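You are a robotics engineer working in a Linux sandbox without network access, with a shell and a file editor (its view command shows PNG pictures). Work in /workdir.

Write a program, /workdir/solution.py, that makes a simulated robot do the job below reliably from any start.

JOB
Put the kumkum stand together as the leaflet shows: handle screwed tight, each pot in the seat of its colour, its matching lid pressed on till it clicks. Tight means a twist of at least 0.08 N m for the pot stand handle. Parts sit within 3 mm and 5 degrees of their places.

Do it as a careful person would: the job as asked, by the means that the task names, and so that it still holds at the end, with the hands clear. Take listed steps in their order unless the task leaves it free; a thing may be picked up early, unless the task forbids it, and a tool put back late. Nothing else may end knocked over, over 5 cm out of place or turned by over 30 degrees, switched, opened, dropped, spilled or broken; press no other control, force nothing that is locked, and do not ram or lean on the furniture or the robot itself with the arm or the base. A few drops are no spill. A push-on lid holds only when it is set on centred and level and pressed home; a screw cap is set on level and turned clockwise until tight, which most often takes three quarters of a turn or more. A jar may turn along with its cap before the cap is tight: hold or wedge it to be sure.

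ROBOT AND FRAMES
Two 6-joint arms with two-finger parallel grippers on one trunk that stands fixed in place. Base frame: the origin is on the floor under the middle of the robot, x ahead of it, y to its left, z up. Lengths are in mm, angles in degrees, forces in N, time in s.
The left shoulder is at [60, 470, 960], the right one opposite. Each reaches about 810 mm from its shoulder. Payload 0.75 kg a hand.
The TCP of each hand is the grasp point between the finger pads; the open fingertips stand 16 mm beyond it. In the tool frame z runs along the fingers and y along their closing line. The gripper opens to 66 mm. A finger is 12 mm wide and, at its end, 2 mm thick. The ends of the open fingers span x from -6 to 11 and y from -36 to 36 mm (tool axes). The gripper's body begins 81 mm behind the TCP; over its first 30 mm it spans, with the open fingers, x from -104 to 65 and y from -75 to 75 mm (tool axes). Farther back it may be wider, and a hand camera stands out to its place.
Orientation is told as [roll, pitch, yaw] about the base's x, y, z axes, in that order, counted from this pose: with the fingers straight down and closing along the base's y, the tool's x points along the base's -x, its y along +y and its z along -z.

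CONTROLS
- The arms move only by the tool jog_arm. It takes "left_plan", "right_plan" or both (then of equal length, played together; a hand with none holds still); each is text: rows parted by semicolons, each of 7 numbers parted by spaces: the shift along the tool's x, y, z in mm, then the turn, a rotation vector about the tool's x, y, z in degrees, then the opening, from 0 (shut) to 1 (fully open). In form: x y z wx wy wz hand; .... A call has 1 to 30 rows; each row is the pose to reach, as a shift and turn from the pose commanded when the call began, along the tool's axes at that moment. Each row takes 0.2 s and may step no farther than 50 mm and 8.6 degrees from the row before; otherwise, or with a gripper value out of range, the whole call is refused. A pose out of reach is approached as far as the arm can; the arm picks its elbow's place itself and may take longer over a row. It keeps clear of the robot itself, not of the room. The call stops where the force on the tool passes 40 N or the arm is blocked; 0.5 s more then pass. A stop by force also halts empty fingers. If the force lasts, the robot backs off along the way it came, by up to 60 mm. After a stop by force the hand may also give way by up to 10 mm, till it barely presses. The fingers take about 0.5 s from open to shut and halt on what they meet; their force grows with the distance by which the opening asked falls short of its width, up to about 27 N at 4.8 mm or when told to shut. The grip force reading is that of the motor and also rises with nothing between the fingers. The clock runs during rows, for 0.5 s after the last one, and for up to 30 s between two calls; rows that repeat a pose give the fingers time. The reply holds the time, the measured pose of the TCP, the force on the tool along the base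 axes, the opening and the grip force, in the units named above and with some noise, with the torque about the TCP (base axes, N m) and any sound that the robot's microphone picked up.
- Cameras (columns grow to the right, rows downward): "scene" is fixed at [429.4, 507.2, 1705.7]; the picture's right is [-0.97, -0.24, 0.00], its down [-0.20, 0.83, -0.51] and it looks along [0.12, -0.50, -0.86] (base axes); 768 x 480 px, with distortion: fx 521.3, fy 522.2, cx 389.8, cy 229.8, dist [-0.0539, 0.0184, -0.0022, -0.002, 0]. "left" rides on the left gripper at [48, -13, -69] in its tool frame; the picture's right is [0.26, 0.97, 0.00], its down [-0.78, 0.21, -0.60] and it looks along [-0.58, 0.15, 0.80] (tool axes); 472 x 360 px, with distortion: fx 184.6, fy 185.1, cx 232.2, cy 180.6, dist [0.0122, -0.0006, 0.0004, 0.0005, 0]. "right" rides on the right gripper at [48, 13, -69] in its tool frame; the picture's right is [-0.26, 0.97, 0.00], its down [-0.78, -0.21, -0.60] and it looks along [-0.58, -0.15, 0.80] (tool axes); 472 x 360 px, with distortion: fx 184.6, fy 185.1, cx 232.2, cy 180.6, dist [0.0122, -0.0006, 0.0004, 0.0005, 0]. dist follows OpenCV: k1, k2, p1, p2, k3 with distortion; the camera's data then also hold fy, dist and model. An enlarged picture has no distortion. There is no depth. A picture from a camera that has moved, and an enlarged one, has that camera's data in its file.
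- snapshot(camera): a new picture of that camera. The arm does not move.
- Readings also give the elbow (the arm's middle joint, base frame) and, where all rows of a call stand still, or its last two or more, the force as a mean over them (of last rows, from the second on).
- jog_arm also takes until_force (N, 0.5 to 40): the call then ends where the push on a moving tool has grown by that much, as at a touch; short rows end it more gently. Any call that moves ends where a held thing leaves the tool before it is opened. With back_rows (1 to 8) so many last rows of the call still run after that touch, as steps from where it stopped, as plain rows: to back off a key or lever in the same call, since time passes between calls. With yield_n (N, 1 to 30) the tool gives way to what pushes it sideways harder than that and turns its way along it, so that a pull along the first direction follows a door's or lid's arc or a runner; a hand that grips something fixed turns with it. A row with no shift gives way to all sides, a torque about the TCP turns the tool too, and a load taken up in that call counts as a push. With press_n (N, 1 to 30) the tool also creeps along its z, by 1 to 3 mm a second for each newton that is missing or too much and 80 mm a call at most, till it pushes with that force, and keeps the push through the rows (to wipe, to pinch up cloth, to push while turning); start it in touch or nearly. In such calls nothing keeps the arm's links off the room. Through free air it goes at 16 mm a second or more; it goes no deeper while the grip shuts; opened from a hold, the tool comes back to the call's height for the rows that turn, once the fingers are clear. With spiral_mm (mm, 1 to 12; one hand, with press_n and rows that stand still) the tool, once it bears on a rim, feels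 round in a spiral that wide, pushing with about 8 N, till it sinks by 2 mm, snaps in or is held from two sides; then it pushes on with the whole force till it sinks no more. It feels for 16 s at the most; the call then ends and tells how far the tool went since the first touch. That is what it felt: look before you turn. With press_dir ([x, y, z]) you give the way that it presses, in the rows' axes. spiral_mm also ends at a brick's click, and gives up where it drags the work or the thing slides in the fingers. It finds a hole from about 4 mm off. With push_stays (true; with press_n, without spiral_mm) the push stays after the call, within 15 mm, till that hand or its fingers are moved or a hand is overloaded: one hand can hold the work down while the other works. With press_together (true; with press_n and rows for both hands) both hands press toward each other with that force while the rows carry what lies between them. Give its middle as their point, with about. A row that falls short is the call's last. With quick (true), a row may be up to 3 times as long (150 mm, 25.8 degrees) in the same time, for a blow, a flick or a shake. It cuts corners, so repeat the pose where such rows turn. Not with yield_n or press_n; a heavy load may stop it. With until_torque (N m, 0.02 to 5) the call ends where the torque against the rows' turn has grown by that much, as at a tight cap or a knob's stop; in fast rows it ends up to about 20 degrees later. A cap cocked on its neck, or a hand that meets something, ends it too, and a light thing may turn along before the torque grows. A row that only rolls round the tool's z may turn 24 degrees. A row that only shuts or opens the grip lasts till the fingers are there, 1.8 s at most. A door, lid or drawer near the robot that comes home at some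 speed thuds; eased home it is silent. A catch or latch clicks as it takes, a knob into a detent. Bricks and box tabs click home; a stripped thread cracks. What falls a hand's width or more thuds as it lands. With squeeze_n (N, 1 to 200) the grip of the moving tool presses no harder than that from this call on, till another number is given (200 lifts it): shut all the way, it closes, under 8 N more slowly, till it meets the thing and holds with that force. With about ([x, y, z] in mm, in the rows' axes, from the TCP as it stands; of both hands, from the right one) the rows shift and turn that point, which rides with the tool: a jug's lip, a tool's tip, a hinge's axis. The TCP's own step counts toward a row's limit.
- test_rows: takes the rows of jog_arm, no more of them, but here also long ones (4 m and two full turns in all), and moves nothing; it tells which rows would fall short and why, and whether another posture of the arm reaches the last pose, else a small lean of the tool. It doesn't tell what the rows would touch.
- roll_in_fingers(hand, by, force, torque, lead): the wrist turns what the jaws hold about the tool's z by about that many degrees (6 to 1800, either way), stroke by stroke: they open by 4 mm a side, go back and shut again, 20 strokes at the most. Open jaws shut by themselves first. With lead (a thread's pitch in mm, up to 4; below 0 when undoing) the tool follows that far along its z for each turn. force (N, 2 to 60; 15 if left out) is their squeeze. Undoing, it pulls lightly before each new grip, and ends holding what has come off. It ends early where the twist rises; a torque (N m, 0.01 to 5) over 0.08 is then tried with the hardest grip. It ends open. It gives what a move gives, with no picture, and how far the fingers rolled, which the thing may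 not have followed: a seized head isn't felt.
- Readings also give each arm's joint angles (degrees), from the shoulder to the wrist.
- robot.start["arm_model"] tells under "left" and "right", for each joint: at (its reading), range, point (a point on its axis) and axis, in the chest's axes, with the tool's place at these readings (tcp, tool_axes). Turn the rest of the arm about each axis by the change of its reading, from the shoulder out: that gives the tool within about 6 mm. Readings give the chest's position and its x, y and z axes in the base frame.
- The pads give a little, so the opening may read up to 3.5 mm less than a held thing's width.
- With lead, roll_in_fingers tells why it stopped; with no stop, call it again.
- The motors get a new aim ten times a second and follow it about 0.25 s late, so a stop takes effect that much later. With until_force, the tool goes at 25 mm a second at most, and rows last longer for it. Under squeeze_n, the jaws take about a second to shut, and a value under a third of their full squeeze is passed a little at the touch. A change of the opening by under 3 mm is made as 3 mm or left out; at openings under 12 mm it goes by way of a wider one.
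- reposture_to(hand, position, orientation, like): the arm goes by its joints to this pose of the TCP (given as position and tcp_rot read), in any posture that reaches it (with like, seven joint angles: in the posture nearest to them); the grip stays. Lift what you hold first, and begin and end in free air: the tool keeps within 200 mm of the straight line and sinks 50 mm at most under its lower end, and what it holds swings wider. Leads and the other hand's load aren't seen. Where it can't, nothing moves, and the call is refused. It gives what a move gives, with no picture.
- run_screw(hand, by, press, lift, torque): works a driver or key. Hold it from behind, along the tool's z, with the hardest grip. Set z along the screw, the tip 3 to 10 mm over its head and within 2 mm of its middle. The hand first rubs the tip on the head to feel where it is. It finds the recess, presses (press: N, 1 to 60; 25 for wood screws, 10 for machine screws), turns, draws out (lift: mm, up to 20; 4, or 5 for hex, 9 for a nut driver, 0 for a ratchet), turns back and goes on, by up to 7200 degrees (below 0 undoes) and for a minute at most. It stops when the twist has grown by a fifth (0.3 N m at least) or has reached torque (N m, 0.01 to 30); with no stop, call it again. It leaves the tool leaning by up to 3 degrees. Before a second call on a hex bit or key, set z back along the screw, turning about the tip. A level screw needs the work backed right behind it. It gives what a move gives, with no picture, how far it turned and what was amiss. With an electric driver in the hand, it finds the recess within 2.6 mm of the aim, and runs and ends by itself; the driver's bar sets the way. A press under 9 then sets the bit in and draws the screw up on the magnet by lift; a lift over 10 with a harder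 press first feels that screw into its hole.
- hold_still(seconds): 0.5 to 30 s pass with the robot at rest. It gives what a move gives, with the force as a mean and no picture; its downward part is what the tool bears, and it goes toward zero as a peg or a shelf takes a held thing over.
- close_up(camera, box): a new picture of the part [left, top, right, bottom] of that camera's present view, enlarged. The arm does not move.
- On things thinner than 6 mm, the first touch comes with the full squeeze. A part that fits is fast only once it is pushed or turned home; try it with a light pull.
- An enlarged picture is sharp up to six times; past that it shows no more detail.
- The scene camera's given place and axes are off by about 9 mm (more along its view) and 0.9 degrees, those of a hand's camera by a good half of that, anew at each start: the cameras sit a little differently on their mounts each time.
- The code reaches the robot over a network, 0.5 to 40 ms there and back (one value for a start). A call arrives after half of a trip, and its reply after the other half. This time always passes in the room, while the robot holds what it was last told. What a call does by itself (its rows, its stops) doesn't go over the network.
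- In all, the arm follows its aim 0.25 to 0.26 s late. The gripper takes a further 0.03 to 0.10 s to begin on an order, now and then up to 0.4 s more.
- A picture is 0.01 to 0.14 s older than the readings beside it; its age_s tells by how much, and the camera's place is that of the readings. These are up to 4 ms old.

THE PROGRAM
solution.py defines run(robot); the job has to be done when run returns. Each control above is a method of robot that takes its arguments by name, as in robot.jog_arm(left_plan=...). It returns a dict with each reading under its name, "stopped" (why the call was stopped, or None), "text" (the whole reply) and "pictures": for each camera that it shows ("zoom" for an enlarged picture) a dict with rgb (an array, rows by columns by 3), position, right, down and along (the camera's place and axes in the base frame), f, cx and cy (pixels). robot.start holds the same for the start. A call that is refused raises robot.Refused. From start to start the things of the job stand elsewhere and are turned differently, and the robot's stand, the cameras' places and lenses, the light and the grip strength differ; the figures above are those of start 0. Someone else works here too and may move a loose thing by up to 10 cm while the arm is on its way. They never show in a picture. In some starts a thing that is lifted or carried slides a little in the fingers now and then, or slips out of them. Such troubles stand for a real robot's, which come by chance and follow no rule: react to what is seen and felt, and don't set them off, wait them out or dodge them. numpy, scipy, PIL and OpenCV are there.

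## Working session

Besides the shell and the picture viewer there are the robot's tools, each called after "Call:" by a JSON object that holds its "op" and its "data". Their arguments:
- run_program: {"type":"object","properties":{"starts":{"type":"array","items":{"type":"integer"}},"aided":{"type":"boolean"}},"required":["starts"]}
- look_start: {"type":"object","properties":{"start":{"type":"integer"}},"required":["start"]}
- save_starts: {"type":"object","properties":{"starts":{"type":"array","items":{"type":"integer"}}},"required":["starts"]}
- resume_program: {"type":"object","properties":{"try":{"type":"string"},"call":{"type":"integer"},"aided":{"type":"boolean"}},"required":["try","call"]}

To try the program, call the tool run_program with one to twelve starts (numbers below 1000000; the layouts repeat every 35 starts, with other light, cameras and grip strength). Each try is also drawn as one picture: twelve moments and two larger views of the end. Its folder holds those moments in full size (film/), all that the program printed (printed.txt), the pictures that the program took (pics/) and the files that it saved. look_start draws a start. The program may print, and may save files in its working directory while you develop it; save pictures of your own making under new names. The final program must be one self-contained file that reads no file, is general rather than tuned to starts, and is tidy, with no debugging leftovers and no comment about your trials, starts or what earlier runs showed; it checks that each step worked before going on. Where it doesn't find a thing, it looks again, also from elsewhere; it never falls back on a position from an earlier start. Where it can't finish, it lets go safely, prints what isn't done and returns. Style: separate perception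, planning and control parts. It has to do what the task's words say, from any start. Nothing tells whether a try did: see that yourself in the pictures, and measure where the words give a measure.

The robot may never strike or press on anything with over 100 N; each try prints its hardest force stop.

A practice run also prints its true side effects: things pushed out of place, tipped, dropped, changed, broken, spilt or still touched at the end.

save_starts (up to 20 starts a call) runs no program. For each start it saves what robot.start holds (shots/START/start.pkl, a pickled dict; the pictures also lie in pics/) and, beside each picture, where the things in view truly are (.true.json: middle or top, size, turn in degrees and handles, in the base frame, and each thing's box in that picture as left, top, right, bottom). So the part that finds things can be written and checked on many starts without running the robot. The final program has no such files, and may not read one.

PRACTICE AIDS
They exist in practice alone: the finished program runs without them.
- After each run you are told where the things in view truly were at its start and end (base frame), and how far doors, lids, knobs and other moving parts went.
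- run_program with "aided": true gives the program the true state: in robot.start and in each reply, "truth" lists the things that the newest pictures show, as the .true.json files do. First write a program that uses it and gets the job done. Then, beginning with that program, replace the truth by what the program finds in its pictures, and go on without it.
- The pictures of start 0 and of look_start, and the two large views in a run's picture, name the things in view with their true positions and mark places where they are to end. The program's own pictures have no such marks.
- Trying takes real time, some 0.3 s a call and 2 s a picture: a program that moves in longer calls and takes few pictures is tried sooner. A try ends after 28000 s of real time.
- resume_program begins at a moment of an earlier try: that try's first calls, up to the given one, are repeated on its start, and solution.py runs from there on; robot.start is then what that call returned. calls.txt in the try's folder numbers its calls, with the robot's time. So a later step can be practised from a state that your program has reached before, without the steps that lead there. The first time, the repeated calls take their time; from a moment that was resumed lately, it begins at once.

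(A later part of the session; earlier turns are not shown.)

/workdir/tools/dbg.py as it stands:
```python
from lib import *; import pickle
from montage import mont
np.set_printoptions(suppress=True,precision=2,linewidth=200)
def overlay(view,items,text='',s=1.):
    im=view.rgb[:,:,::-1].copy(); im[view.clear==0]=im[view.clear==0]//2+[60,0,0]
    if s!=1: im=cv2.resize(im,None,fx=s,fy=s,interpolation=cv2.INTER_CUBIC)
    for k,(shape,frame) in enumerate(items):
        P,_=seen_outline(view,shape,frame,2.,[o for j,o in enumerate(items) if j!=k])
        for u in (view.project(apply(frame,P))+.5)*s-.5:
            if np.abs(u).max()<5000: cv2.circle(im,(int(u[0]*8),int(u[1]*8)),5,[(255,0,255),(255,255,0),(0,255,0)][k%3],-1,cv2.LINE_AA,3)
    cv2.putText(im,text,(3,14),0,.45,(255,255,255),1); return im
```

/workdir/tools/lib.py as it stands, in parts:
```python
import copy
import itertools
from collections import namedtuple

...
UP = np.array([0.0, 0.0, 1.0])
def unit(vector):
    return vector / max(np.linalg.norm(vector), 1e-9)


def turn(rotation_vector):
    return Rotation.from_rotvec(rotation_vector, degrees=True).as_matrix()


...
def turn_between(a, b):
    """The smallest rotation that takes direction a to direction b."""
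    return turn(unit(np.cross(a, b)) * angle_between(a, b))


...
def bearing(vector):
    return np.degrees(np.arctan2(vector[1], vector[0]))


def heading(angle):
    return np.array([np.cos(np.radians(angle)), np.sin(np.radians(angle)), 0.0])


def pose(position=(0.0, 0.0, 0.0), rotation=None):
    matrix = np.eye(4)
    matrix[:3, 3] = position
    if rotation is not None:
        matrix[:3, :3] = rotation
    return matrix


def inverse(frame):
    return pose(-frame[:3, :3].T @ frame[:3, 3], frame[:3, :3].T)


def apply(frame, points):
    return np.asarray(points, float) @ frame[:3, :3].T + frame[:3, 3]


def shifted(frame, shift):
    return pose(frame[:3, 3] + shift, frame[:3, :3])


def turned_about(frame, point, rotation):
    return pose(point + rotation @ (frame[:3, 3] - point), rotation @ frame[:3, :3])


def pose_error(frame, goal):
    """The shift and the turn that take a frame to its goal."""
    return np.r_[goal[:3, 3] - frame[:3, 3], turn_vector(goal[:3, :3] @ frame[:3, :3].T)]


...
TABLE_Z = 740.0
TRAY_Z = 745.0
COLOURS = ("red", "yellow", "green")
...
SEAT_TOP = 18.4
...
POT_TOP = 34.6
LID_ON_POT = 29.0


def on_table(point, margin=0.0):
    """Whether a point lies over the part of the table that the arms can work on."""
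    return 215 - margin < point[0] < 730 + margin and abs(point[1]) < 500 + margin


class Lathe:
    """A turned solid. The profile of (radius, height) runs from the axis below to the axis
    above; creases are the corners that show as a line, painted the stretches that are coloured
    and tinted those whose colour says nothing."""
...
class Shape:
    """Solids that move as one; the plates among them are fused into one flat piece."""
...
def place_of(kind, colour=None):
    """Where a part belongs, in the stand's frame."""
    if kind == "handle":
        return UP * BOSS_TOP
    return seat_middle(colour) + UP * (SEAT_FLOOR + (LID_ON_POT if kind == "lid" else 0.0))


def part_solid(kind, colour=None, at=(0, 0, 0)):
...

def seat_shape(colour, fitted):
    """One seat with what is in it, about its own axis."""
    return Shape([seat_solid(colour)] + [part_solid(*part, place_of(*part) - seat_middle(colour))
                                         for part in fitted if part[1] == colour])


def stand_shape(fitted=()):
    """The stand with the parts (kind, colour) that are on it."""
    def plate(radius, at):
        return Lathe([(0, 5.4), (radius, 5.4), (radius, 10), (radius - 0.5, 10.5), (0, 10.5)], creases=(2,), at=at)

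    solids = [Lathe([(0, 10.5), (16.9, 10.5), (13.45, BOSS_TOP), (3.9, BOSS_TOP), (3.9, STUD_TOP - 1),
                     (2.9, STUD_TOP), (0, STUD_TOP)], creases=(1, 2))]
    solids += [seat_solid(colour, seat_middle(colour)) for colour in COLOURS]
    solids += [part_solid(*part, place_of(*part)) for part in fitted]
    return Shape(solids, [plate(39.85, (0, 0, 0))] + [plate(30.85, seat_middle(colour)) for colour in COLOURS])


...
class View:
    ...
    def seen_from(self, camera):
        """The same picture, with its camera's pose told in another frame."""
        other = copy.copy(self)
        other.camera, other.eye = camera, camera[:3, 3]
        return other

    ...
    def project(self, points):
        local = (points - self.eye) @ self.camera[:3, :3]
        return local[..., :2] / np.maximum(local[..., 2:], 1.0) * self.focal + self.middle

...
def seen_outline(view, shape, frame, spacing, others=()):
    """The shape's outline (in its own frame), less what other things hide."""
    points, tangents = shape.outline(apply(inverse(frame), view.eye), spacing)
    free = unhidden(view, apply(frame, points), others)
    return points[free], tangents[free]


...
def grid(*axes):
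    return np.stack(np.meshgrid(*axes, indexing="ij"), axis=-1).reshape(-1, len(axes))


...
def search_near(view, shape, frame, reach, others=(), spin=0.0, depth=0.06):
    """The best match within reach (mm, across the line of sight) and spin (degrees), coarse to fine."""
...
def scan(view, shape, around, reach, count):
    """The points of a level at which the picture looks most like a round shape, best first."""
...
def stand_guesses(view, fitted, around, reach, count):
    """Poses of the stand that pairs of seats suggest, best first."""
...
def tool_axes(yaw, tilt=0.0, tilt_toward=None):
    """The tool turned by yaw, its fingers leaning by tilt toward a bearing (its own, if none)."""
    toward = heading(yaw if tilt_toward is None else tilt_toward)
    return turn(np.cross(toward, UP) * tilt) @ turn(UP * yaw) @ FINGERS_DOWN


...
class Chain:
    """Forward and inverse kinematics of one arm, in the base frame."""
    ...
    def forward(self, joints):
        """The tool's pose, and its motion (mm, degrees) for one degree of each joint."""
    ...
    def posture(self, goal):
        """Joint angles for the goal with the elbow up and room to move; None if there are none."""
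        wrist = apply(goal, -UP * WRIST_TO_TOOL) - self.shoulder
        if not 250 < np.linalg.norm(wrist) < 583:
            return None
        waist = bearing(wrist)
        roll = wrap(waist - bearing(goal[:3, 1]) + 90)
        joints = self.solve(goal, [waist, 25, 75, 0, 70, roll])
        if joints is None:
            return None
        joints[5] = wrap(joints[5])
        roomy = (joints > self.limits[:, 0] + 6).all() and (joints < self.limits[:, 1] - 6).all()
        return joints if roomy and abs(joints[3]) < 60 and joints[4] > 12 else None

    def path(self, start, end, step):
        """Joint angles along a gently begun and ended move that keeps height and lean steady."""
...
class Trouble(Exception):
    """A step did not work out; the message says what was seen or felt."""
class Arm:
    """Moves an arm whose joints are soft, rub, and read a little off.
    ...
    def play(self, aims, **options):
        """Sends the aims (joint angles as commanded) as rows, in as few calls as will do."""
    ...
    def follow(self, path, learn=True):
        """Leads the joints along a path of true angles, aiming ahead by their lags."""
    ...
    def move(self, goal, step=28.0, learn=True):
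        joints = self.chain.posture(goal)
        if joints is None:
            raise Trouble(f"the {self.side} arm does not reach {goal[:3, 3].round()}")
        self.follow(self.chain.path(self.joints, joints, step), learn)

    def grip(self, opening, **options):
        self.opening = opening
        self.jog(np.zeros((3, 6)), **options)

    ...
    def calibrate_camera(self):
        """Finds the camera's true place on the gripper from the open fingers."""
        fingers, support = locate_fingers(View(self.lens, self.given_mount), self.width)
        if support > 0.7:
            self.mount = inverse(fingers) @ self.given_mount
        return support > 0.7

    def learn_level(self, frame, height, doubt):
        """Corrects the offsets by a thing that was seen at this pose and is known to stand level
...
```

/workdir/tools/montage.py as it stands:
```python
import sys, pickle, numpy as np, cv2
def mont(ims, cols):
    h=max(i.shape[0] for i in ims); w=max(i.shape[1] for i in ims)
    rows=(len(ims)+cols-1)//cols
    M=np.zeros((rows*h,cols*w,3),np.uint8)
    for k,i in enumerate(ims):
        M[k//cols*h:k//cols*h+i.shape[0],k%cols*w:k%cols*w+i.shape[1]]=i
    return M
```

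View /workdir/view/a.png

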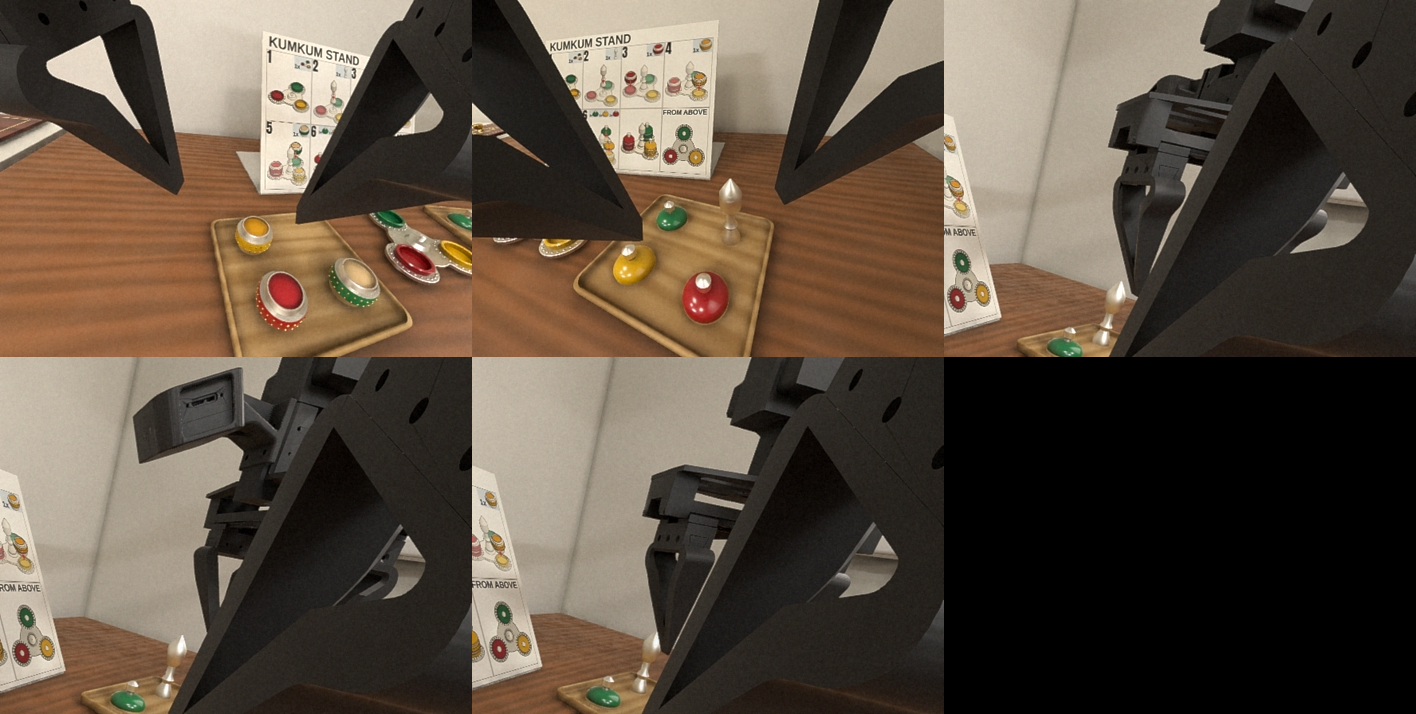

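```bash
cd /workdir; python - <<'E'
s=open('src/a_geometry.py').read()
s=s.replace('import itertools\n','import functools\nimport itertools\n')
open('src/a_geometry.py','w').write(s)
s=open('src/b_parts.py').read()
s=s.replace('''LID_ON_POT = 29.0
''','''LID_ON_POT = 29.0

Thing = namedtuple("Thing", "kind colour", defaults=[None])
STAND, HANDLE = Thing("stand"), Thing("handle")
POTS = [Thing("pot", colour) for colour in COLOURS]
LIDS = [Thing("lid", colour) for colour in reversed(COLOURS)]


def name_of(thing):
    return f"the {thing.colour} {thing.kind}" if thing.colour else f"the {thing.kind}"
''')
s=s.replace('''def seat_shape(''','''@functools.cache
def part_shape(part):
    return Shape([part_solid(*part)])


@functools.cache
def seat_shape(''').replace('def stand_shape(','@functools.cache\ndef stand_shape(')
open('src/b_parts.py','w').write(s)
s=open('src/d_kinematics.py').read()
s=s.replace("abs(joints[3]) < 60 and joints[4] > 12","abs(joints[3]) < 80 and joints[4] > 15")
open('src/d_kinematics.py','w').write(s)
s=open('src/c_vision.py').read()
s+='''

def merit(sighting):
    return sighting.support + 0.5 * sighting.paint


class Bench:
    """What is known of the things on the table, and how to tell them in a view."""

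    LEAST = {"stand": (0.45, 0.35), "handle": (0.55, -1.0), "pot": (0.55, 0.15), "lid": (0.6, 0.3)}

    def __init__(self):
        self.poses = {}
        self.fitted = ()

    def shape(self, thing):
        return stand_shape(self.fitted) if thing == STAND else part_shape(thing)

    def others(self, thing):
        return [(self.shape(other), frame) for other, frame in self.poses.items() if other != thing]

    def place(self, part):
        return self.poses[STAND] @ pose(place_of(*part))

    def convincing(self, thing, sighting):
        support, paint = self.LEAST[thing.kind]
        return sighting.support > support and sighting.paint > paint and sighting.length > 70

    def sight(self, view, thing, guess, reach, held=()):
        """The thing near a guess; None if it is not there."""
        shape, others = self.shape(thing), self.others(thing) + list(held)
        near = search_near(view, shape, guess, reach, others, spin=min(reach / 2, 6) * (thing == STAND), depth=0.08)
        sighting = measure(view, shape, near, guess, [25, 25, 15, 3, 3, 10], others)
        return sighting if self.convincing(thing, sighting) else None

    def discover(self, view, thing, around, reach, held=()):
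        """The thing anywhere within reach of a point; None if it is not there."""
        if thing == STAND:
            guesses = stand_guesses(view, self.fitted, np.r_[around[:2], TABLE_Z], reach, 2)
        else:
            guesses = [pose(point) for point in scan(view, self.shape(thing), np.r_[around[:2], TRAY_Z], reach, 4)]
        sightings = [self.sight(view, thing, guess, 8, held) for guess in guesses]
        return max((each for each in sightings if each), key=merit, default=None)
'''
open('src/c_vision.py','w').write(s)
E
cat > src/e_planning.py <<'E'


# ----------------------------------------------------------------------------------------
# Planning: where to look from, how to grasp, and ways that touch nothing
# ----------------------------------------------------------------------------------------

FULL_OPENING = 66.0
WORK_SPOT = np.array([308.0, 0.0, TABLE_Z])

# How a thing is taken: the height on it that the pads meet, that point in the tool's frame,
# the thing's width there, and the opening with which the fingers come and go.
Grip = namedtuple("Grip", "height pad width opening")
GRIPS = {"stand": Grip(24.5, (2.5, 0, 11.5), 7.8, 28.0), "handle": Grip(64.7, (0, 0, 4), 25.0, 50.0),
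         "pot": Grip(19.0, (2.0, 0, 9), 46.6, FULL_OPENING), "lid": Grip(27.0, (2.5, 0, 11), 14.0, 36.0)}


@functools.cache
def gripper_points(opening):
    """Points all over the fingers, the camera and the front of the gripper's body (tool frame)."""
    points = []
    for z in np.linspace(16, -81, 10):
        back, front, thick = (np.interp(z, [-81, -44, -14, 16], edge)
                              for edge in ([-30, -24, -13, -2.4], [27, 27, 14, 7.4], [36, 28, 15, 2]))
        half = opening / 2 + np.array([0, thick / 2, thick])
        points.append(grid(np.linspace(back, front, 4), np.r_[half, -half], [z]))
    points.append(grid(np.linspace(31, 65, 3), np.linspace(-30, 30, 5), [-62]))
    points.append(grid(np.linspace(-104, 65, 12), np.linspace(-75, 75, 11), [-81]))
    return np.vstack(points)


def load_points(thing, in_hand):
    """Points around the underside of a held thing (tool frame)."""
    radius = stand_shape().radius if thing == STAND else part_shape(thing).radius
    return apply(in_hand, [heading(angle) * radius for angle in range(0, 360, 20)])


def posts(bench, but=()):
    """What stands on the table, as upright cylinders: x, y, radius and the height of the top."""
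    frames = {**bench.poses, **{part: bench.place(part) for part in bench.fitted}}
    rows = [(0, 0, 0, 0)]
    for thing, frame in frames.items():
        if thing not in but:
            shape = stand_shape() if thing == STAND else part_shape(thing)
            height = SEAT_TOP if thing == STAND else shape.height
            rows.append((frame[0, 3], frame[1, 3], shape.radius, frame[2, 3] + height))
    return np.array(rows)


def clearance(tool, points, obstacles):
    points = apply(tool, points)[:, None]
    beside = np.linalg.norm(points[..., :2] - obstacles[:, :2], axis=2) - obstacles[:, 2]
    return np.maximum(beside, points[..., 2] - obstacles[:, 3]).min()


def strain(joints):
    """How awkward a posture is: the arm stretched out, or the wrist straight or twisted."""
    return max(55 - joints[2], 0) * 0.3 + max(30 - joints[4], 0) * 0.3 + abs(joints[3]) * 0.03 + abs(joints[5]) * 0.01


def best_pose(chain, choices, points, obstacles, room):
    """Of (cost, tool pose) pairs, the cheapest pose that is in reach and leaves this much room."""
    best, lowest = None, np.inf
    for cost, tool in sorted(choices, key=lambda choice: choice[0]):
        free = clearance(tool, points, obstacles) if cost < lowest else 0.0
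        cost += max(18 - free, 0)
        if free > room and cost < lowest:
            joints = chain.posture(tool)
            if joints is not None and chain.posture(shifted(tool, UP * 50)) is not None and cost + strain(joints) < lowest:
                best, lowest = tool, cost + strain(joints)
    return best


def grasp_pose(thing, frame, axes):
    grip = GRIPS[thing.kind]
    return pose(apply(frame, UP * grip.height) - axes @ grip.pad, axes)


def plan_grasp(chain, bench, thing, tilts):
    """The tool's pose for taking a thing, as upright as may be; None if it is out of reach."""
    frame = bench.poses[thing]
    azimuth = bearing(frame[:3, 3] - chain.shoulder)
    choices = [(0.6 * tilt + 0.05 * abs(swing), grasp_pose(thing, frame, tool_axes(azimuth + swing, tilt)))
               for tilt in tilts for swing in range(-60, 61, 15)]
    return best_pose(chain, choices, gripper_points(GRIPS[thing.kind].opening), posts(bench, [thing]), 5.0)


def plan_placing(chain, bench, thing, in_hand, target):
    """The tool's pose that sets a held thing on the target, turned as suits the arm; or None."""
    choices = [(0.0, target @ pose(rotation=turn(UP * angle)) @ inverse(in_hand)) for angle in range(0, 360, 10)]
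    beneath = [STAND, thing] + [Thing("pot", thing.colour)] * (thing.kind == "lid")
    return best_pose(chain, choices, gripper_points(GRIPS[thing.kind].opening), posts(bench, beneath), 8.0)


def aligned(tool, in_hand, target):
    """The tool's pose, turned as little as may be, that puts a held round thing on the target."""
    held = tool @ in_hand
    return shifted(turned_about(tool, held[:3, 3], turn_between(held[:3, 2], target[:3, 2])), target[:3, 3] - held[:3, 3])


def vantage(chain, mount, point, distance, swing=0.0):
    """A pose from which the hand's camera sees the point aslant, clear of the fingers; or None."""
    for tilt, far in itertools.product((22, 14, 30, 6, 40), (distance, 1.3 * distance)):
        axes = tool_axes(bearing(point - chain.shoulder) + swing, tilt)
        tool = pose(point - axes @ (unit(np.array([-0.4, 0, 1])) * far + mount[:3, 3]), axes)
        if chain.posture(tool) is not None:
            return tool
    return None


def plan_route(chain, joints, goal, points, obstacles, around):
    """Postures that lead up, across and down to the goal, as low as leaves room all the way.
    The way may swing round a point. None if there is no such way."""
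    start = chain.tool(joints)
    rims = TABLE_Z + 28 + max(tool[2, 3] - apply(tool, points)[:, 2].min() for tool in (start, goal))
    turnings = [around + heading(angle) * radius for angle in range(0, 360, 45) for radius in (70, 120)]
    turnings.sort(key=lambda point: sum(np.linalg.norm((point - tool[:3, 3])[:2]) for tool in (start, goal)))
    for height in rims + np.array([0, 25, 50, 80, 110, 150]):
        up, over = (shifted(tool, UP * max(height - tool[2, 3], 0)) for tool in (start, goal))
        for via in [[]] + [[pose(np.r_[point[:2], over[2, 3]], over[:3, :3])] for point in turnings[:10]]:
            if all(clearance(tool, points, obstacles) > 14 for tool in via):
                stops = [joints if up[2, 3] < start[2, 3] + 1 else chain.posture(up)]
                stops += [chain.posture(tool) for tool in via + [over]]
                if all(stop is not None for stop in stops) and has_room(chain, stops, points, obstacles):
                    return stops
    return None


def has_room(chain, stops, points, obstacles):
    """Whether the way through these postures is nowhere much tighter than at its ends."""
    ends = [chain.tool(stops[0]), chain.tool(stops[-1])]
    for start, end in zip(stops, stops[1:]):
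        for tool in map(chain.tool, chain.path(start, end, 25.0)):
            wanted = min([16.0] + [max(clearance(each, points, obstacles), 6.0) - 1
                                   + 0.1 * np.linalg.norm(each[:3, 3] - tool[:3, 3]) for each in ends])
            if clearance(tool, points, obstacles) < wanted:
                return False
    return True
E
sed -i '/^FULL_OPENING = 66.0$/,+2d' src/f_control.py
python - <<'E'
s=open('/workdir/src/f_control.py').read()
s=s.replace('''    def grip(self''','''    def settle(self, goal, within, point=(0, 0, 0), tries=4):
        """Moves to the goal till a point (tool frame) is this close to its place, seen from above."""
        for _ in range(tries):
            self.move(goal, step=8.0)
            error = apply(goal, point) - apply(self.tool, point)
            if np.linalg.norm(error * [1, 1, 0.5]) < within:
                break

    def lower(self, goal, beyond):
        """Sinks to the goal and at most this far beyond it, till something bears the load.
        Returns how far above the goal the tool has come to rest."""
        self.move(shifted(goal, -UP * beyond), step=3.0, learn=False)
        return self.tool[2, 3] - goal[2, 3]

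    def relax(self):
        """Stops pressing on whatever the tool touches."""
        self.play([self.read + self.lags[self.ways, range(6)]] * 2)

    def grip(self''')
open('/workdir/src/f_control.py','w').write(s)
E
cat > src/g_task.py <<'E'


# ----------------------------------------------------------------------------------------
# The job
# ----------------------------------------------------------------------------------------

SQUEEZE = 25.0


def box_around(shape, frame, margin):
    reach = shape.radius + margin
    return apply(frame, [heading(angle) * reach + UP * z for angle in range(0, 360, 45) for z in (0, shape.height)])


class Job:
    def __init__(self, robot):
        self.robot = robot
        self.left, self.right = Arm(robot, "left"), Arm(robot, "right")
        self.bench = Bench()
        self.held = self.in_hand = None

    # Finding things

    def load(self, arm):
        """What the arm holds, as something that may hide other things."""
        return [(self.bench.shape(self.held), arm.tool @ self.in_hand)] if self.held else []

    def record(self, arm, thing, sighting):
        distance = np.linalg.norm(sighting.frame[:3, 3] - apply(arm.tool, arm.mount[:3, 3]))
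        height, doubt = (TABLE_Z, np.array([1.0, 0.5])) if thing == STAND else (TRAY_Z - 1, np.array([3.0, 2.0]))
        self.bench.poses[thing] = arm.learn_level(sighting.frame, height, doubt * max(distance / 150, 1) ** 2)

    def check(self, arm, thing, reach):
        """Measures a thing anew near where it was last seen; False if it is not there."""
        frame = self.bench.poses[thing]
        view = arm.look(box_around(self.bench.shape(thing), frame, reach + 4))
        sighting = self.bench.sight(view, thing, frame, reach, self.load(arm))
        if sighting:
            self.record(arm, thing, sighting)
        return bool(sighting)

    def survey(self, arm, things, point, swing=0.0):
        """Looks over the table around a point for these things; returns those that were seen."""
        tool = vantage(arm.chain, arm.mount, np.r_[point[:2], TRAY_Z], 280, swing)
        if tool is None:
            return []
        self.travel(arm, tool)
        view, seen = arm.look(np.r_[point[:2], TRAY_Z] + grid([-130, 130], [-150, 150], [0, 70])), []
        for thing in things:
            sighting = self.bench.discover(view.seen_from(arm.tool @ arm.mount), thing, point, 190, self.load(arm))
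            if sighting:
                self.record(arm, thing, sighting)
                seen.append(thing)
        return seen

    # Moving about

    def travel(self, arm, goal):
        points = gripper_points(round(arm.width))
        if self.held:
            points = np.vstack([points, load_points(self.held, self.in_hand)])
        around = self.bench.poses[STAND][:3, 3] if STAND in self.bench.poses else WORK_SPOT
        stops = plan_route(arm.chain, arm.joints, goal, points, posts(self.bench), around)
        if stops is None:
            raise Trouble(f"the {arm.side} arm has no free way to {goal[:3, 3].round()}")
        for stop in stops + [arm.chain.posture(goal)]:
            if np.abs(stop - arm.joints).max() > 0.5:
                arm.follow(arm.chain.path(arm.joints, stop, 28.0))

    def park(self, arm):
        self.travel(arm, pose(arm.chain.shoulder * [0, 0.75, 0] + [360, 0, 930], tool_axes(0, 10)))

    # Taking and setting down

    def take(self, arm, thing, tilts):
        grip = GRIPS[thing.kind]
        tool = plan_grasp(arm.chain, self.bench, thing, tilts)
        if tool is None:
            raise Trouble(f"{name_of(thing)} is out of reach")
        axes = tool[:3, :3]
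        self.travel(arm, shifted(tool, UP * 55))
        arm.grip(FULL_OPENING)
        if not self.check(arm, thing, 30):
            raise Trouble(f"{name_of(thing)} is not where it was")
        arm.move(shifted(grasp_pose(thing, self.bench.poses[thing], axes), UP * 26))
        if not self.check(arm, thing, 8):
            raise Trouble(f"{name_of(thing)} is not where it was")
        arm.grip(grip.opening)
        tool = grasp_pose(thing, self.bench.poses[thing], axes)
        arm.move(shifted(tool, UP * 8), step=8.0)
        arm.settle(tool, 1.0, grip.pad)
        self.in_hand = inverse(arm.tool) @ self.bench.poses[thing]
        arm.grip(0.0, squeeze_n=SQUEEZE)
        if not -4.5 < arm.width - grip.width < 2.5:
            raise Trouble(f"the fingers closed to {arm.width} mm on {name_of(thing)}")
        self.held = thing
        del self.bench.poses[thing]
        self.in_hand[1, 3] -= apply(self.in_hand, UP * grip.height)[1]
        arm.move(shifted(arm.tool, UP * 22), step=10.0)
        self.check_hold(arm)

    def check_hold(self, arm):
        """Measures how the held thing sits in the fingers."""
        shape = self.bench.shape(self.held)
        view = arm.look(box_around(shape, arm.tool @ self.in_hand, 8)).seen_from(arm.mount)
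        near = search_near(view, shape, self.in_hand, 6, depth=0.04)
        sighting = measure(view, shape, near, self.in_hand, [4, 1, 3, 2, 4, 4])
        if not self.bench.convincing(self.held, sighting):
            raise Trouble(f"{name_of(self.held)} is not seen in the fingers")
        self.in_hand = sighting.frame

    def let_go(self, arm):
        thing, frame = self.held, arm.tool @ self.in_hand
        arm.relax()
        arm.grip(GRIPS[thing.kind].opening)
        self.held = None
        arm.move(shifted(arm.tool, UP * 45), step=10.0)
        return frame

    def set_down(self, arm, spot):
        thing = self.held
        tool = plan_placing(arm.chain, self.bench, thing, self.in_hand, pose(spot))
        if tool is None:
            raise Trouble(f"{name_of(thing)} cannot be set down")
        self.travel(arm, shifted(tool, UP * 22))
        self.check_hold(arm)
        tool = aligned(arm.tool, self.in_hand, pose(spot))
        arm.settle(shifted(tool, UP * 8), 2.0)
        for beyond in (5, 10, 15):
            if arm.lower(tool, beyond) > 3 - beyond:
                break
        self.bench.poses[thing] = self.let_go(arm)
E
cat > tools/dev.py <<'E'

# ---- development harness
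import pickle, base64, time, traceback
np.set_printoptions(suppress=True,precision=1,linewidth=200)
class Counting:
    def __init__(s,r): s.r=r; s.n=0; s.start=r.start
    def __getattr__(s,k):
        f=getattr(s.r,k)
        def g(**kw):
            s.n+=1; d=f(**kw); s.last=d
            if 'pictures' in d and 'zoom' in d['pictures']: s.pic=d['pictures']['zoom']
            for l in d['text'].split('\n'):
                if any(w in l.lower() for w in('sound','heard','click','thud','crack')): LOG(f'!! {l}')
            if d.get('stopped'): LOG('!! stopped',d['stopped'])
            return d
        return g
ROBOT=None; DETAIL=open('detail.txt','w'); VIEWS=[]; OVER=[]
def LOG(*a): print(f'[{ROBOT.n}]',*a,file=DETAIL,flush=True)
def overlay(view,items,text=''):
    im=view.rgb[:,:,::-1].copy(); im[view.clear==0]=im[view.clear==0]//2+[60,0,0]
    for k,(shape,frame) in enumerate(items):
        P,_=seen_outline(view,shape,frame,2.)
        for u in view.project(apply(frame,P)):
            if np.abs(u).max()<5000: cv2.circle(im,(int(u[0]*8),int(u[1]*8)),6,(255,0,255),-1,cv2.LINE_AA,3)
    im=np.ascontiguousarray(im[::-1,::-1]); cv2.putText(im,text,(3,16),0,.55,(255,255,255),2); return im
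_measure=measure
def measure(view,shape,frame,prior,doubt,others=(),**kw):
    m=_measure(view,shape,frame,prior,doubt,others,**kw); k=len(OVER); OVER.append(0)
    what=('stand' if not shape.is_round else f'{shape.solids[-1].colour} r{shape.radius:.0f}')
    LOG(f'm{k}',what,f's{m.support:.2f} p{m.paint:.2f} l{m.length:.0f}','at',m.frame[:3,3],'d',pose_error(prior,m.frame))
    cv2.imwrite(f'm{k:03d}.jpg',overlay(view,[(shape,m.frame)],f'm{k} [{ROBOT.n}] {m.support:.2f} {m.paint:.2f}'),[1,80]); return m
_look=Arm.look
def look(s,points=None):
    v=_look(s,points); VIEWS.append(dict(n=ROBOT.n,side=s.side,pic=ROBOT.pic,tool=s.tool,mount=s.mount,width=s.width,poses={tuple(k):f for k,f in JOB.bench.poses.items()},fitted=[tuple(f) for f in JOB.bench.fitted],held=JOB.held and tuple(JOB.held),in_hand=JOB.in_hand)); return v
Arm.look=look
def trace(cls,name,show=lambda s,r:''):
    f=getattr(cls,name)
    def g(s,*a,**k):
        d=' '.join(x.side if isinstance(x,Arm) else name_of(x) if isinstance(x,Thing) else '' for x in a).strip()
        if cls is Job: LOG('>',name,d)
        r=f(s,*a,**k)
        if cls is not Job: LOG(' ',name,show(s,r,*a))
        return r
    setattr(cls,name,g)
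trace(Arm,'settle',lambda s,r,g,*a:pose_error(s.tool,g)); trace(Arm,'lower',lambda s,r,g,b:f'beyond {b} rest {r:.1f} err {pose_error(s.tool,g)}'); trace(Arm,'grip',lambda s,r,*a:f"{s.width} {s.reply[s.side+'_grasp_force']}")
for n in vars(Job).copy():
    if n[0]!='_' and n not in('load','record','check','check_hold','travel') and callable(getattr(Job,n)): trace(Job,n)
def checkpoint(name):
    j=JOB; st=dict(n=ROBOT.n,start=ROBOT.start,arms=[{k:v for k,v in a.__dict__.items() if k not in('robot','chain')} for a in(j.left,j.right)],poses={tuple(k):f for k,f in j.bench.poses.items()},fitted=[tuple(f) for f in j.bench.fitted],held=j.held and tuple(j.held),in_hand=j.in_hand)
    pickle.dump(st,open(f'ck_{name}.pkl','wb')); LOG('checkpoint',name)
def make_job(robot):
    global ROBOT,JOB
    ROBOT=Counting(robot)
    if RESUME:
        st=pickle.load(open(RESUME,'rb')); ROBOT.start=st['start']; ROBOT.n=st['n']
    JOB=j=Job(ROBOT)
    if RESUME:
        for a,d in zip((j.left,j.right),st['arms']): a.__dict__.update(d)
        j.bench.poses={Thing(*k):f for k,f in st['poses'].items()}; j.bench.fitted=tuple(Thing(*f) for f in st['fitted']); j.held=st['held'] and Thing(*st['held']); j.in_hand=st['in_hand']
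    return j
def run(robot):
    t=time.time()
    try: probe(make_job(robot))
    except Exception: print(traceback.format_exc()[-700:])
    pickle.dump(VIEWS,open('views.pkl','wb')); print('real',round(time.time()-t))
E
cat > tools/probe.sh <<'E'
#!/bin/bash
# usage: probe.sh file [checkpoint] -> solution.py = lib + dev harness + file
cd /workdir; cat src/[a-z]_*.py > tools/lib.py; { cat tools/lib.py tools/dev.py $1; if [ -n "$2" ]; then echo "RESUME='/workdir/$2'"; python -c "import pickle,sys;print('call',pickle.load(open('$2','rb'))['n'],file=sys.stderr)"; else echo "RESUME=None"; fi; } > solution.py; python -m py_compile solution.py
E
cat > tools/sheet.py <<'E'
import sys,cv2,glob
from montage import mont
d=sorted(glob.glob('/workdir/runs/'+sys.argv[1]+'*'))[-1]; sc=float(sys.argv[2]); ids=[]
for a in sys.argv[3:]: ids+=list(range(int(a.split('-')[0]),int(a.split('-')[-1])+1))
ims=[cv2.resize(cv2.imread(f'{d}/m{k:03d}.jpg'),None,fx=sc,fy=sc,interpolation=cv2.INTER_AREA) for k in ids]
cv2.imwrite('/workdir/view/a.png',mont(ims,min(len(ims),int(1450/472/sc))))
E
cat > tools/p2.py <<'E'
def probe(j):
    L,R=j.left,j.right
    for a in(L,R): a.calibrate_camera()
    j.park(L); j.park(R)
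    print(j.survey(L,POTS,np.array([510,200,0.])))
    print(j.survey(R,LIDS+[HANDLE],np.array([520,-250,0.])))
    print(j.survey(R,[STAND],np.array([510,-40,0.])))
    checkpoint('seen')
    j.take(R,STAND,range(20,50,5)); j.set_down(R,WORK_SPOT); R.grip(66); print(j.check(R,STAND,15))
    checkpoint('stand')
    j.take(R,HANDLE,range(0,50,4)); j.set_down(R,np.array([310,-190,740.]))
    j.take(R,HANDLE,[0])
    checkpoint('handle')
E
tools/probe.sh tools/p2.py
```

```text
(no output)
```

Call:
{"op": "run_program", "data": {"starts": [4]}}

```text
start 4: the program ran to its end; ended at 54 s after 27 calls; force stops 0; side effects: pot stand is still touched; picture: runs/012_start4/film.png
truly, at the start (base frame, mm): three-seat pot stand middle [491.0, -26.0, 754.0], turned -89.0 degrees; red powder pot middle [420.0, 237.0, 762.0], turned -85.0 degrees; yellow powder pot middle [498.0, 244.0, 762.0], turned -85.0 degrees; green powder pot middle [428.0, 148.0, 762.0], turned -85.0 degrees; pot stand handle middle [507.0, -291.0, 791.0], turned -97.0 degrees; red pot lid middle [430.0, -281.0, 763.0], turned -97.0 degrees; yellow pot lid middle [441.0, -192.0, 763.0], turned -97.0 degrees; green pot lid middle [518.0, -201.0, 763.0], turned -97.0 degrees; pot lid tray middle [473.0, -241.0, 748.0], turned -97.0 degrees; powder pot tray middle [462.0, 196.0, 746.0], turned -85.0 degrees; kumkum stand leaflet middle [722.0, -7.0, 873.0], turned -86.0 degrees
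truly, at the end (base frame, mm): three-seat pot stand middle [363.0, -22.0, 754.0], turned -79.0 degrees; red powder pot middle [420.0, 237.0, 762.0], turned -85.0 degrees; yellow powder pot middle [498.0, 244.0, 762.0], turned -85.0 degrees; green powder pot middle [428.0, 148.0, 762.0], turned -85.0 degrees; pot stand handle middle [507.0, -291.0, 791.0], turned -97.0 degrees; red pot lid middle [430.0, -281.0, 763.0], turned -97.0 degrees; yellow pot lid middle [441.0, -192.0, 763.0], turned -97.0 degrees; green pot lid middle [518.0, -201.0, 763.0], turned -97.0 degrees; powder pot tray middle [462.0, 196.0, 746.0], turned -85.0 degrees; pot lid tray middle [473.0, -241.0, 748.0], turned -97.0 degrees; kumkum stand leaflet middle [722.0, -7.0, 873.0], turned -86.0 degrees
[Thing(kind='pot', colour='red'), Thing(kind='pot', colour='green')]
[Thing(kind='lid', colour='green'), Thing(kind='lid', colour='yellow'), Thing(kind='lid', colour='red'), Thing(kind='handle', colour=None)]
[Thing(kind='stand', colour=None)]
le "solution.py", line 1207, in g
    r=f(s,*a,**k)
  File "solution.py", line 1159, in set_down
    self.travel(arm, shifted(tool, UP * 22))
    ~~~~~~~~~~~^^^^^^^^^^^^^^^^^^^^^^^^^^^^^
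  File "solution.py", line 1102, in travel
    arm.follow(arm.chain.path(arm.joints, stop, 28.0))
    ~~~~~~~~~~^^^^^^^^^^^^^^^^^^^^^^^^^^^^^^^^^^^^^^^^
  File "solution.py", line 962, in follow
    self.play(aims + aims[-1:])
    ~~~~~~~~~^^^^^^^^^^^^^^^^^^
  File "solution.py", line 941, in play
    raise Trouble(f"the {self.side} arm stopped: {self.reply['stopped']}")
<run_path>.Trouble: the right arm stopped: stopped in row 11 (right hand): the arm was blocked; the commanded pose is now the measured one

real 49
```

```bash
cd /workdir; cut -c1-150 runs/012_start4/detail.txt; tail -n 3 runs/012_start4/calls.txt | cut -c1-900
```

```text
[0] > park left
[2] > park right
[4] > survey left
[6] m0 red r23 s0.68 p0.82 l410 at [418.9 242.5 738.9] d [ 1.9  0.5 -6.1  2.9 -1.  -0.2]
[6] m1 red r23 s0.42 p0.47 l425 at [412.3  98.  758. ] d [-7.7 21.  13.   3.3 -0.3 -0.9]
[6] m2 red r23 s0.49 p0.00 l422 at [501.2 240.9 732.1] d [  9.2  -4.1 -12.9  -0.2   1.1  -0. ]
[6] m3 red r23 s0.67 p0.00 l422 at [421.4 151.6 733.5] d [  4.4  -6.4 -11.5   1.8  -0.6  -0.8]
[6] m4 yellow r23 s0.44 p0.78 l421 at [503.2 239.8 738.6] d [ 5.2 -2.2 -6.4  1.9  0.  -3.7]
[6] m5 yellow r23 s0.47 p0.41 l431 at [427.9 -39.2 726.3] d [  7.9 -35.2 -18.7  -0.   -1.2  -4. ]
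[6] m6 yellow r23 s0.52 p0.00 l402 at [421.6 238.  743.1] d [ 1.6 -1.  -1.9 -0.4 -0.2  1.1]
[6] m7 yellow r23 s0.67 p0.01 l421 at [425.4 147.7 738.1] d [ 2.4 -4.3 -6.9  1.3 -1.1 -1.8]
[6] m8 green r23 s0.69 p0.75 l419 at [425.5 147.6 737.8] d [ 2.5 -4.4 -7.2  1.4 -1.  -1.9]
[6] m9 green r23 s0.52 p0.00 l402 at [421.6 238.  743.1] d [ 1.6 -1.  -1.9 -0.4 -0.2  1.1]
[6] m10 green r23 s0.42 p0.00 l421 at [504.4 239.3 737.3] d [ 6.4 -2.7 -7.7  1.9  0.4 -4. ]
[6] m11 green r23 s0.42 p0.00 l426 at [416.6  94.2 763.1] d [-9.4 26.2 18.1  2.9 -1.1  0.1]
[6] > survey right
[9] m12 green r23 s0.72 p0.89 l286 at [ 535.  -195.7  738. ] d [ 6.   3.3 -7.   0.6  1.6 -0. ]
[9] m13 green r23 s0.79 p0.00 l298 at [ 435.4 -275.9  741.4] d [ 2.4  1.1 -3.6  2.1 -0.5 -0. ]
[9] m14 green r23 s0.61 p0.00 l292 at [ 452.9 -183.   740.8] d [ 1.9  4.  -4.2 -0.   0.5 -0.1]
[9] m15 green r23 s0.58 p0.00 l120 at [456.8 -73.6 756. ] d [ -6.2 -18.6  11.    2.8   1.7   0.2]
[9] m16 yellow r23 s0.63 p0.78 l290 at [ 456.9 -181.4  744. ] d [-0.1 -0.4 -1.   0.2 -0.  -0.1]
[9] m17 yellow r23 s0.79 p0.00 l298 at [ 439.3 -274.3  744. ] d [ 0.3 -0.3 -1.   2.3 -1.1 -0. ]
[9] m18 yellow r23 s0.70 p0.01 l286 at [ 538.9 -194.2  742. ] d [ 0.9  1.8 -3.   0.8  1.1  0. ]
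[9] m19 yellow r23 s0.59 p0.13 l122 at [472.  -39.2 738.6] d [ 3.   9.8 -6.4  0.7 -1.6 -0. ]
[9] m20 red r23 s0.78 p0.85 l298 at [ 439.3 -274.4  744. ] d [ 0.3 -0.4 -1.   2.3 -1.1 -0. ]
[9] m21 red r23 s0.70 p0.00 l286 at [ 539.  -194.1  741.9] d [ 1.   1.9 -3.1  0.7  1.   0. ]
[9] m22 red r23 s0.74 p0.00 l78 at [ 459.6 -175.7  738. ] d [ 2.6  5.3 -7.  -1.3  3.3 -0.8]
[9] m23 red r23 s0.42 p0.45 l301 at [808.4 -60.3 714.8] d [ 66.4  45.7 -30.2   2.1  -6.2  -0.6]
[9] m24 None r12 s0.33 p0.00 l253 at [ 406.9 -291.7  746.3] d [-2.1  0.3  1.3  1.1 -0.6  1.2]
[9] m25 None r12 s0.75 p0.00 l304 at [ 512.7 -290.7  748.3] d [-4.3  1.3  3.3  1.2  0.9 -0.9]
[9] m26 None r12 s0.38 p0.00 l248 at [ 412.7 -242.6  771.8] d [ -8.3 -13.6  26.8   1.8  -0.9   0.2]
[9] m27 None r12 s0.37 p0.00 l296 at [ 685.7 -241.8  742.6] d [ 6.7  2.2 -2.4  1.4  0.7  0. ]
[9] > survey right
[11] m28 stand s0.81 p0.59 l1356 at [484.4 -23.  745.8] d [-4.8 -3.7  5.8  1.7  0.1  0.9]
[11] m29 stand s0.80 p-0.08 l1352 at [484.4 -23.  745.8] d [-2.9 -2.   5.8  1.7  0.2  0.1]
[11] checkpoint seen
[11] > take right the stand
[13]   grip 65.9 0.0
[14] m30 stand s0.79 p0.60 l1252 at [477.7 -25.5 740.4] d [-5.4  1.9 -1.1 -0.2  0.3 -0.1]
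[16] m31 stand s0.78 p0.73 l1110 at [479.7 -27.6 740.1] d [-0.  -0.2 -0.   0.1  0.   0.2]
[17]   grip 28.0 0.1
[22]   settle [-0.2 -0.1 -0.1 -0.  -0.1 -0.1]
[23]   grip 7.1 29.8
[25] m32 stand s0.86 p0.56 l684 at [ 9.3 -0.1 34.8] d [-1.8 -0.1  0.3 -0.1 -2.4 -0.6]
[25] > set_down right
[27] !! stopped stopped in row 11 (right hand): the arm was blocked; the commanded pose is now the measured one
25 49.3 s close_up
26 50.9 s jog_arm
27 53.6 s jog_arm
```

```bash
cd /workdir/tools; python sheet.py 012 0.75 0 4 8 16 25 30 31 32; ls ../runs/012_start4/film; cat > t.py <<'E'
from dbg import *
V=pickle.load(open('../runs/012_start4/views.pkl','rb')); ck=pickle.load(open('../runs/012_start4/ck_seen.pkl','rb'))
ch=Chain(ck['start'],'right'); v=V[-1]; b=Bench(); b.poses={Thing(*k):f for k,f in v['poses'].items()}
q=ch.posture(v['tool']); print(q, v['tool'][:3,3])
t=plan_placing(ch,b,STAND,v['in_hand'],pose(WORK_SPOT)); print(ch.posture(t),t[:3,3])
pts=np.vstack([gripper_points(7),load_points(STAND,v['in_hand'])])
S=plan_route(ch,q,shifted(t,UP*22),pts,posts(b),WORK_SPOT); print(np.array(S))
print(np.array(ch.path(S[0],S[1],28))[::2]); print(np.array(ch.path(S[1],S[2],28))[::2])
E
python t.py
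```

```text
00_0s.png
01_6s.png
02_14s.png
03_14s.png
04_20s.png
05_28s.png
06_34s.png
07_39s.png
08_45s.png
09_45s.png
10_51s.png
11_54s.png
[46.46 51.25 65.35  0.04 45.94 -0.09] [472.96 -35.29 776.53]
[62.81 38.48 91.75 -3.25 30.02  7.12] [307.3   -1.11 776.22]
[[46.46 48.21 64.8   0.04 49.53 -0.09]
 [62.81 34.78 91.36 -2.9  34.11  6.7 ]]
[[46.78 47.74 65.73  0.02 49.01 -0.03]
 [49.07 44.81 71.53 -0.17 45.76  0.5 ]
 [52.9  40.97 79.12 -0.66 41.43  1.74]
 [57.36 37.65 85.66 -1.49 37.58  3.68]
 [61.18 35.53 89.87 -2.43 35.03  5.73]
 [62.81 34.78 91.36 -2.9  34.11  6.7 ]]Traceback (most recent call last):
  File "/workdir/tools/t.py", line 8, in <module>
    print(np.array(ch.path(S[0],S[1],28))[::2]); print(np.array(ch.path(S[1],S[2],28))[::2])
                                                                             ~^^^
IndexError: list index out of range
```

View /workdir/view/a.png

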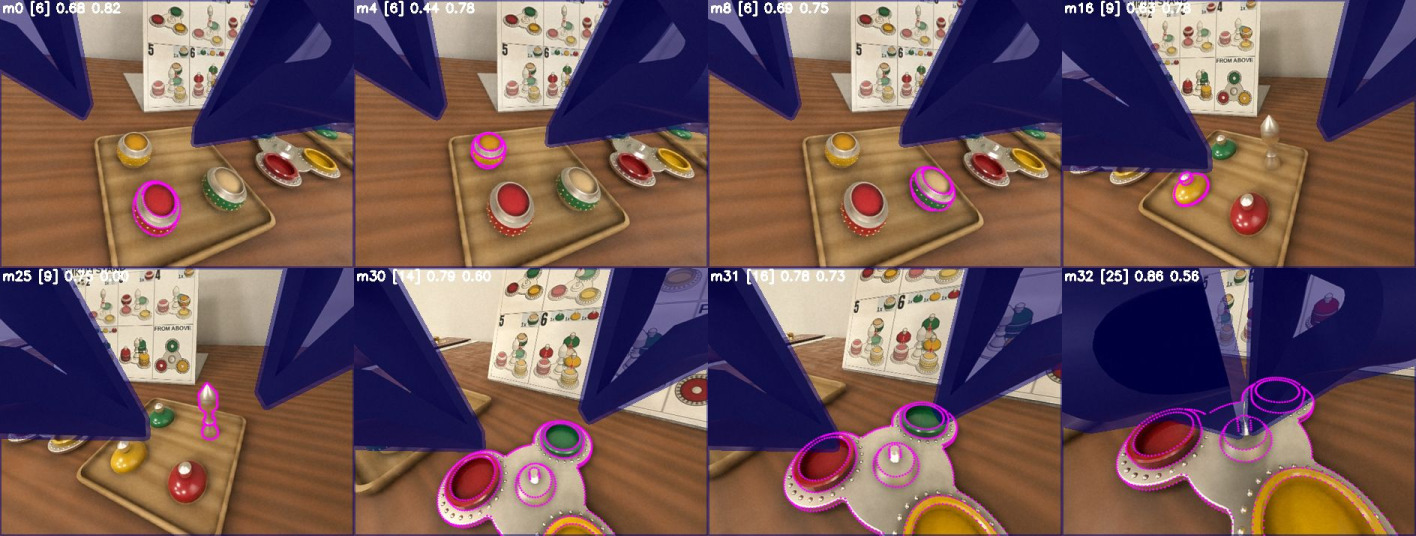

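View /workdir/runs/012_start4/film/11_54s.png

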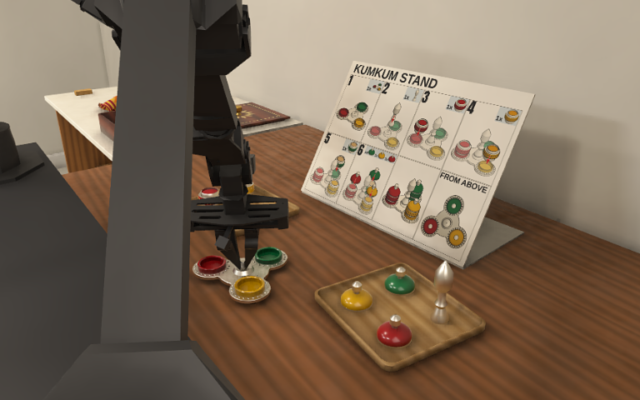

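```bash
cd /workdir/tools; cat > t.py <<'E'
from dbg import *
V=pickle.load(open('../runs/012_start4/views.pkl','rb'))
for v in V[-3:]: print(v['n'],v['tool'][:3,3],v['tool'][:3,2], None if v['in_hand'] is None else (v['tool']@v['in_hand'])[:3,2:].T)
E
python t.py; ls ../runs/012_start4 | grep -v jpg
```

```text
14 [481.85 -30.12 828.51] [ 0.23  0.24 -0.94] None
16 [478.51 -27.21 801.73] [ 0.24  0.25 -0.94] None
25 [472.96 -35.29 776.53] [ 0.21  0.22 -0.95] [[  0.03   0.03   1.  ]
 [472.79 -35.42 740.28]]
calls.txt
ck_seen.pkl
detail.txt
film
film.png
pics
printed.txt
solution.py
views.pkl
```

```bash
cd /workdir; cat > tools/p3.py <<'E'
def probe(j):
    L,R=j.left,j.right
    j.take(R,STAND,range(20,50,5))
    checkpoint('held')
    T=R.tool; a0=R.aim.copy(); _,J=R.chain.forward(R.joints); np.set_printoptions(precision=2)
    print('Jz',J[2],'lag',R.lags.tolist())
    w=J[2]*[1,1,1,1,1,1]/np.array([80,80,80,10,10,10.]); w=w/(J[2]@w)
    for k in list(range(1,7))+[5,4,3,2,1,0,-1,-2,-3]:
        R.play([a0+w*9*k]*4); d=R.reply
        print(k,R.tool[:3,3]-T[:3,3],R.aim-R.read,d['right_ft_force'],d['right_torque'])
        if k==6: j.check_hold(R); print((R.tool@j.in_hand)[:3,2:].T)
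E
tools/probe.sh tools/p3.py runs/012_start4/ck_seen.pkl
```

```text
call 11
```

Call:
{"op": "resume_program", "data": {"try": "012_start4", "call": 11}}

```text
start 4: the program ran to its end; ended at 65 s after 29 calls; force stops 0; side effects: pot stand is still touched; picture: runs/013_start4/film.png
truly, at the start (base frame, mm): three-seat pot stand middle [491.0, -26.0, 754.0], turned -89.0 degrees; red powder pot middle [420.0, 237.0, 762.0], turned -85.0 degrees; yellow powder pot middle [498.0, 244.0, 762.0], turned -85.0 degrees; green powder pot middle [428.0, 148.0, 762.0], turned -85.0 degrees; pot stand handle middle [507.0, -291.0, 791.0], turned -97.0 degrees; red pot lid middle [430.0, -281.0, 763.0], turned -97.0 degrees; yellow pot lid middle [441.0, -192.0, 763.0], turned -97.0 degrees; green pot lid middle [518.0, -201.0, 763.0], turned -97.0 degrees; pot lid tray middle [473.0, -241.0, 748.0], turned -97.0 degrees; powder pot tray middle [462.0, 196.0, 746.0], turned -85.0 degrees; kumkum stand leaflet middle [722.0, -7.0, 873.0], turned -86.0 degrees
truly, at the end (base frame, mm): three-seat pot stand middle [481.0, -36.0, 756.0], turned -89.0 degrees; red powder pot middle [420.0, 237.0, 762.0], turned -85.0 degrees; yellow powder pot middle [498.0, 244.0, 762.0], turned -85.0 degrees; green powder pot middle [428.0, 148.0, 762.0], turned -85.0 degrees; pot stand handle middle [507.0, -291.0, 791.0], turned -97.0 degrees; red pot lid middle [430.0, -281.0, 763.0], turned -97.0 degrees; yellow pot lid middle [441.0, -192.0, 763.0], turned -97.0 degrees; green pot lid middle [518.0, -201.0, 763.0], turned -97.0 degrees; powder pot tray middle [462.0, 196.0, 746.0], turned -85.0 degrees; pot lid tray middle [473.0, -241.0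, 748.0], turned -97.0 degrees; kumkum stand leaflet middle [722.0, -7.0, 873.0], turned -86.0 degrees
Jz [  0.   -10.5   -5.75  -0.01  -1.06   0.  ] lag [[-0.015172411077843229, -2.796955374374312, -1.083488386729893, -0.29949288870172525, -0.7868248102221259, -0.10301245095467988], [0.19987284064964295, -1.2154090577349472, -0.21744091884356748, -0.0745247262953434, -0.3880597428027358, 0.17424968592844475]]
1 [1.16 1.53 2.17] [ 0.14 -4.33 -1.08 -0.28 -1.01  0.18] [5.4, 5.2, -12.8] [-0.1, 0.05, 0.02]
2 [4.64 4.58 5.87] [ 0.11 -4.84 -1.13  0.03 -0.7  -0.05] [10.4, 9.8, -13.7] [-0.02, 0.15, 0.05]
3 [7.14 6.68 9.85] [ 0.15 -5.4  -0.9   0.02 -1.24 -0.01] [7.6, 7.7, -14.9] [0.0, 0.08, -0.03]
4 [ 9.91  9.63 12.63] [ 0.13 -5.97 -1.03  0.09 -0.89 -0.15] [9.9, 10.2, -17.2] [0.02, -0.01, -0.02]
5 [12.61 12.84 17.82] [ 0.1  -6.53 -0.63  0.13 -1.4  -0.2 ] [10.8, 12.3, -18.3] [0.04, -0.01, 0.01]
6 [14.57 15.2  19.7 ] [ 0.08 -7.06 -1.03  0.15 -0.93 -0.22] [15.2, 16.8, -18.9] [-0.12, 0.06, 0.02]
[[ -0.06  -0.06   1.  ]
 [491.74 -16.33 760.33]]
5 [14.17 15.18 20.08] [ 0.13 -6.39 -0.68 -0.2  -0.59 -0.1 ] [14.6, 14.7, -18.1] [0.05, -0.12, 0.02]
4 [10.6  11.84 16.51] [ 0.08 -5.75 -0.8  -0.1  -0.85 -0.15] [10.8, 11.2, -16.7] [0.04, -0.15, 0.02]
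3 [ 9.72 10.72 16.42] [ 0.09 -5.06 -0.5  -0.11 -0.77 -0.14] [12.8, 13.6, -14.9] [0.02, -0.1, 0.06]
2 [ 8.04  8.99 15.13] [ 0.09 -4.4  -0.37 -0.11 -0.71 -0.14] [10.6, 11.6, -12.4] [0.14, -0.06, 0.02]
1 [ 6.37  6.66 13.86] [ 0.1  -3.7  -0.27  0.02 -0.74 -0.24] [8.9, 8.9, -10.8] [0.07, -0.02, -0.01]
0 [ 3.48  3.64 10.38] [ 0.11 -3.06 -0.47 -0.05 -0.61 -0.1 ] [7.4, 8.0, -10.0] [-0.02, 0.05, -0.01]
-1 [-0.9  -0.2   5.89] [ 0.12 -2.44 -0.79 -0.3  -0.76  0.26] [2.1, 1.8, -9.2] [0.05, 0.03, -0.02]
-2 [-2.78 -1.53  5.2 ] [ 0.1  -1.77 -0.56 -0.38 -0.8   0.19] [-0.7, -0.4, -6.3] [0.01, -0.11, 0.02]
-3 [-5.26 -4.44  1.83] [ 0.08 -1.17 -0.73 -0.21 -0.57 -0.06] [-2.3, -2.0, -5.4] [0.03, -0.12, 0.01]
real 25
```

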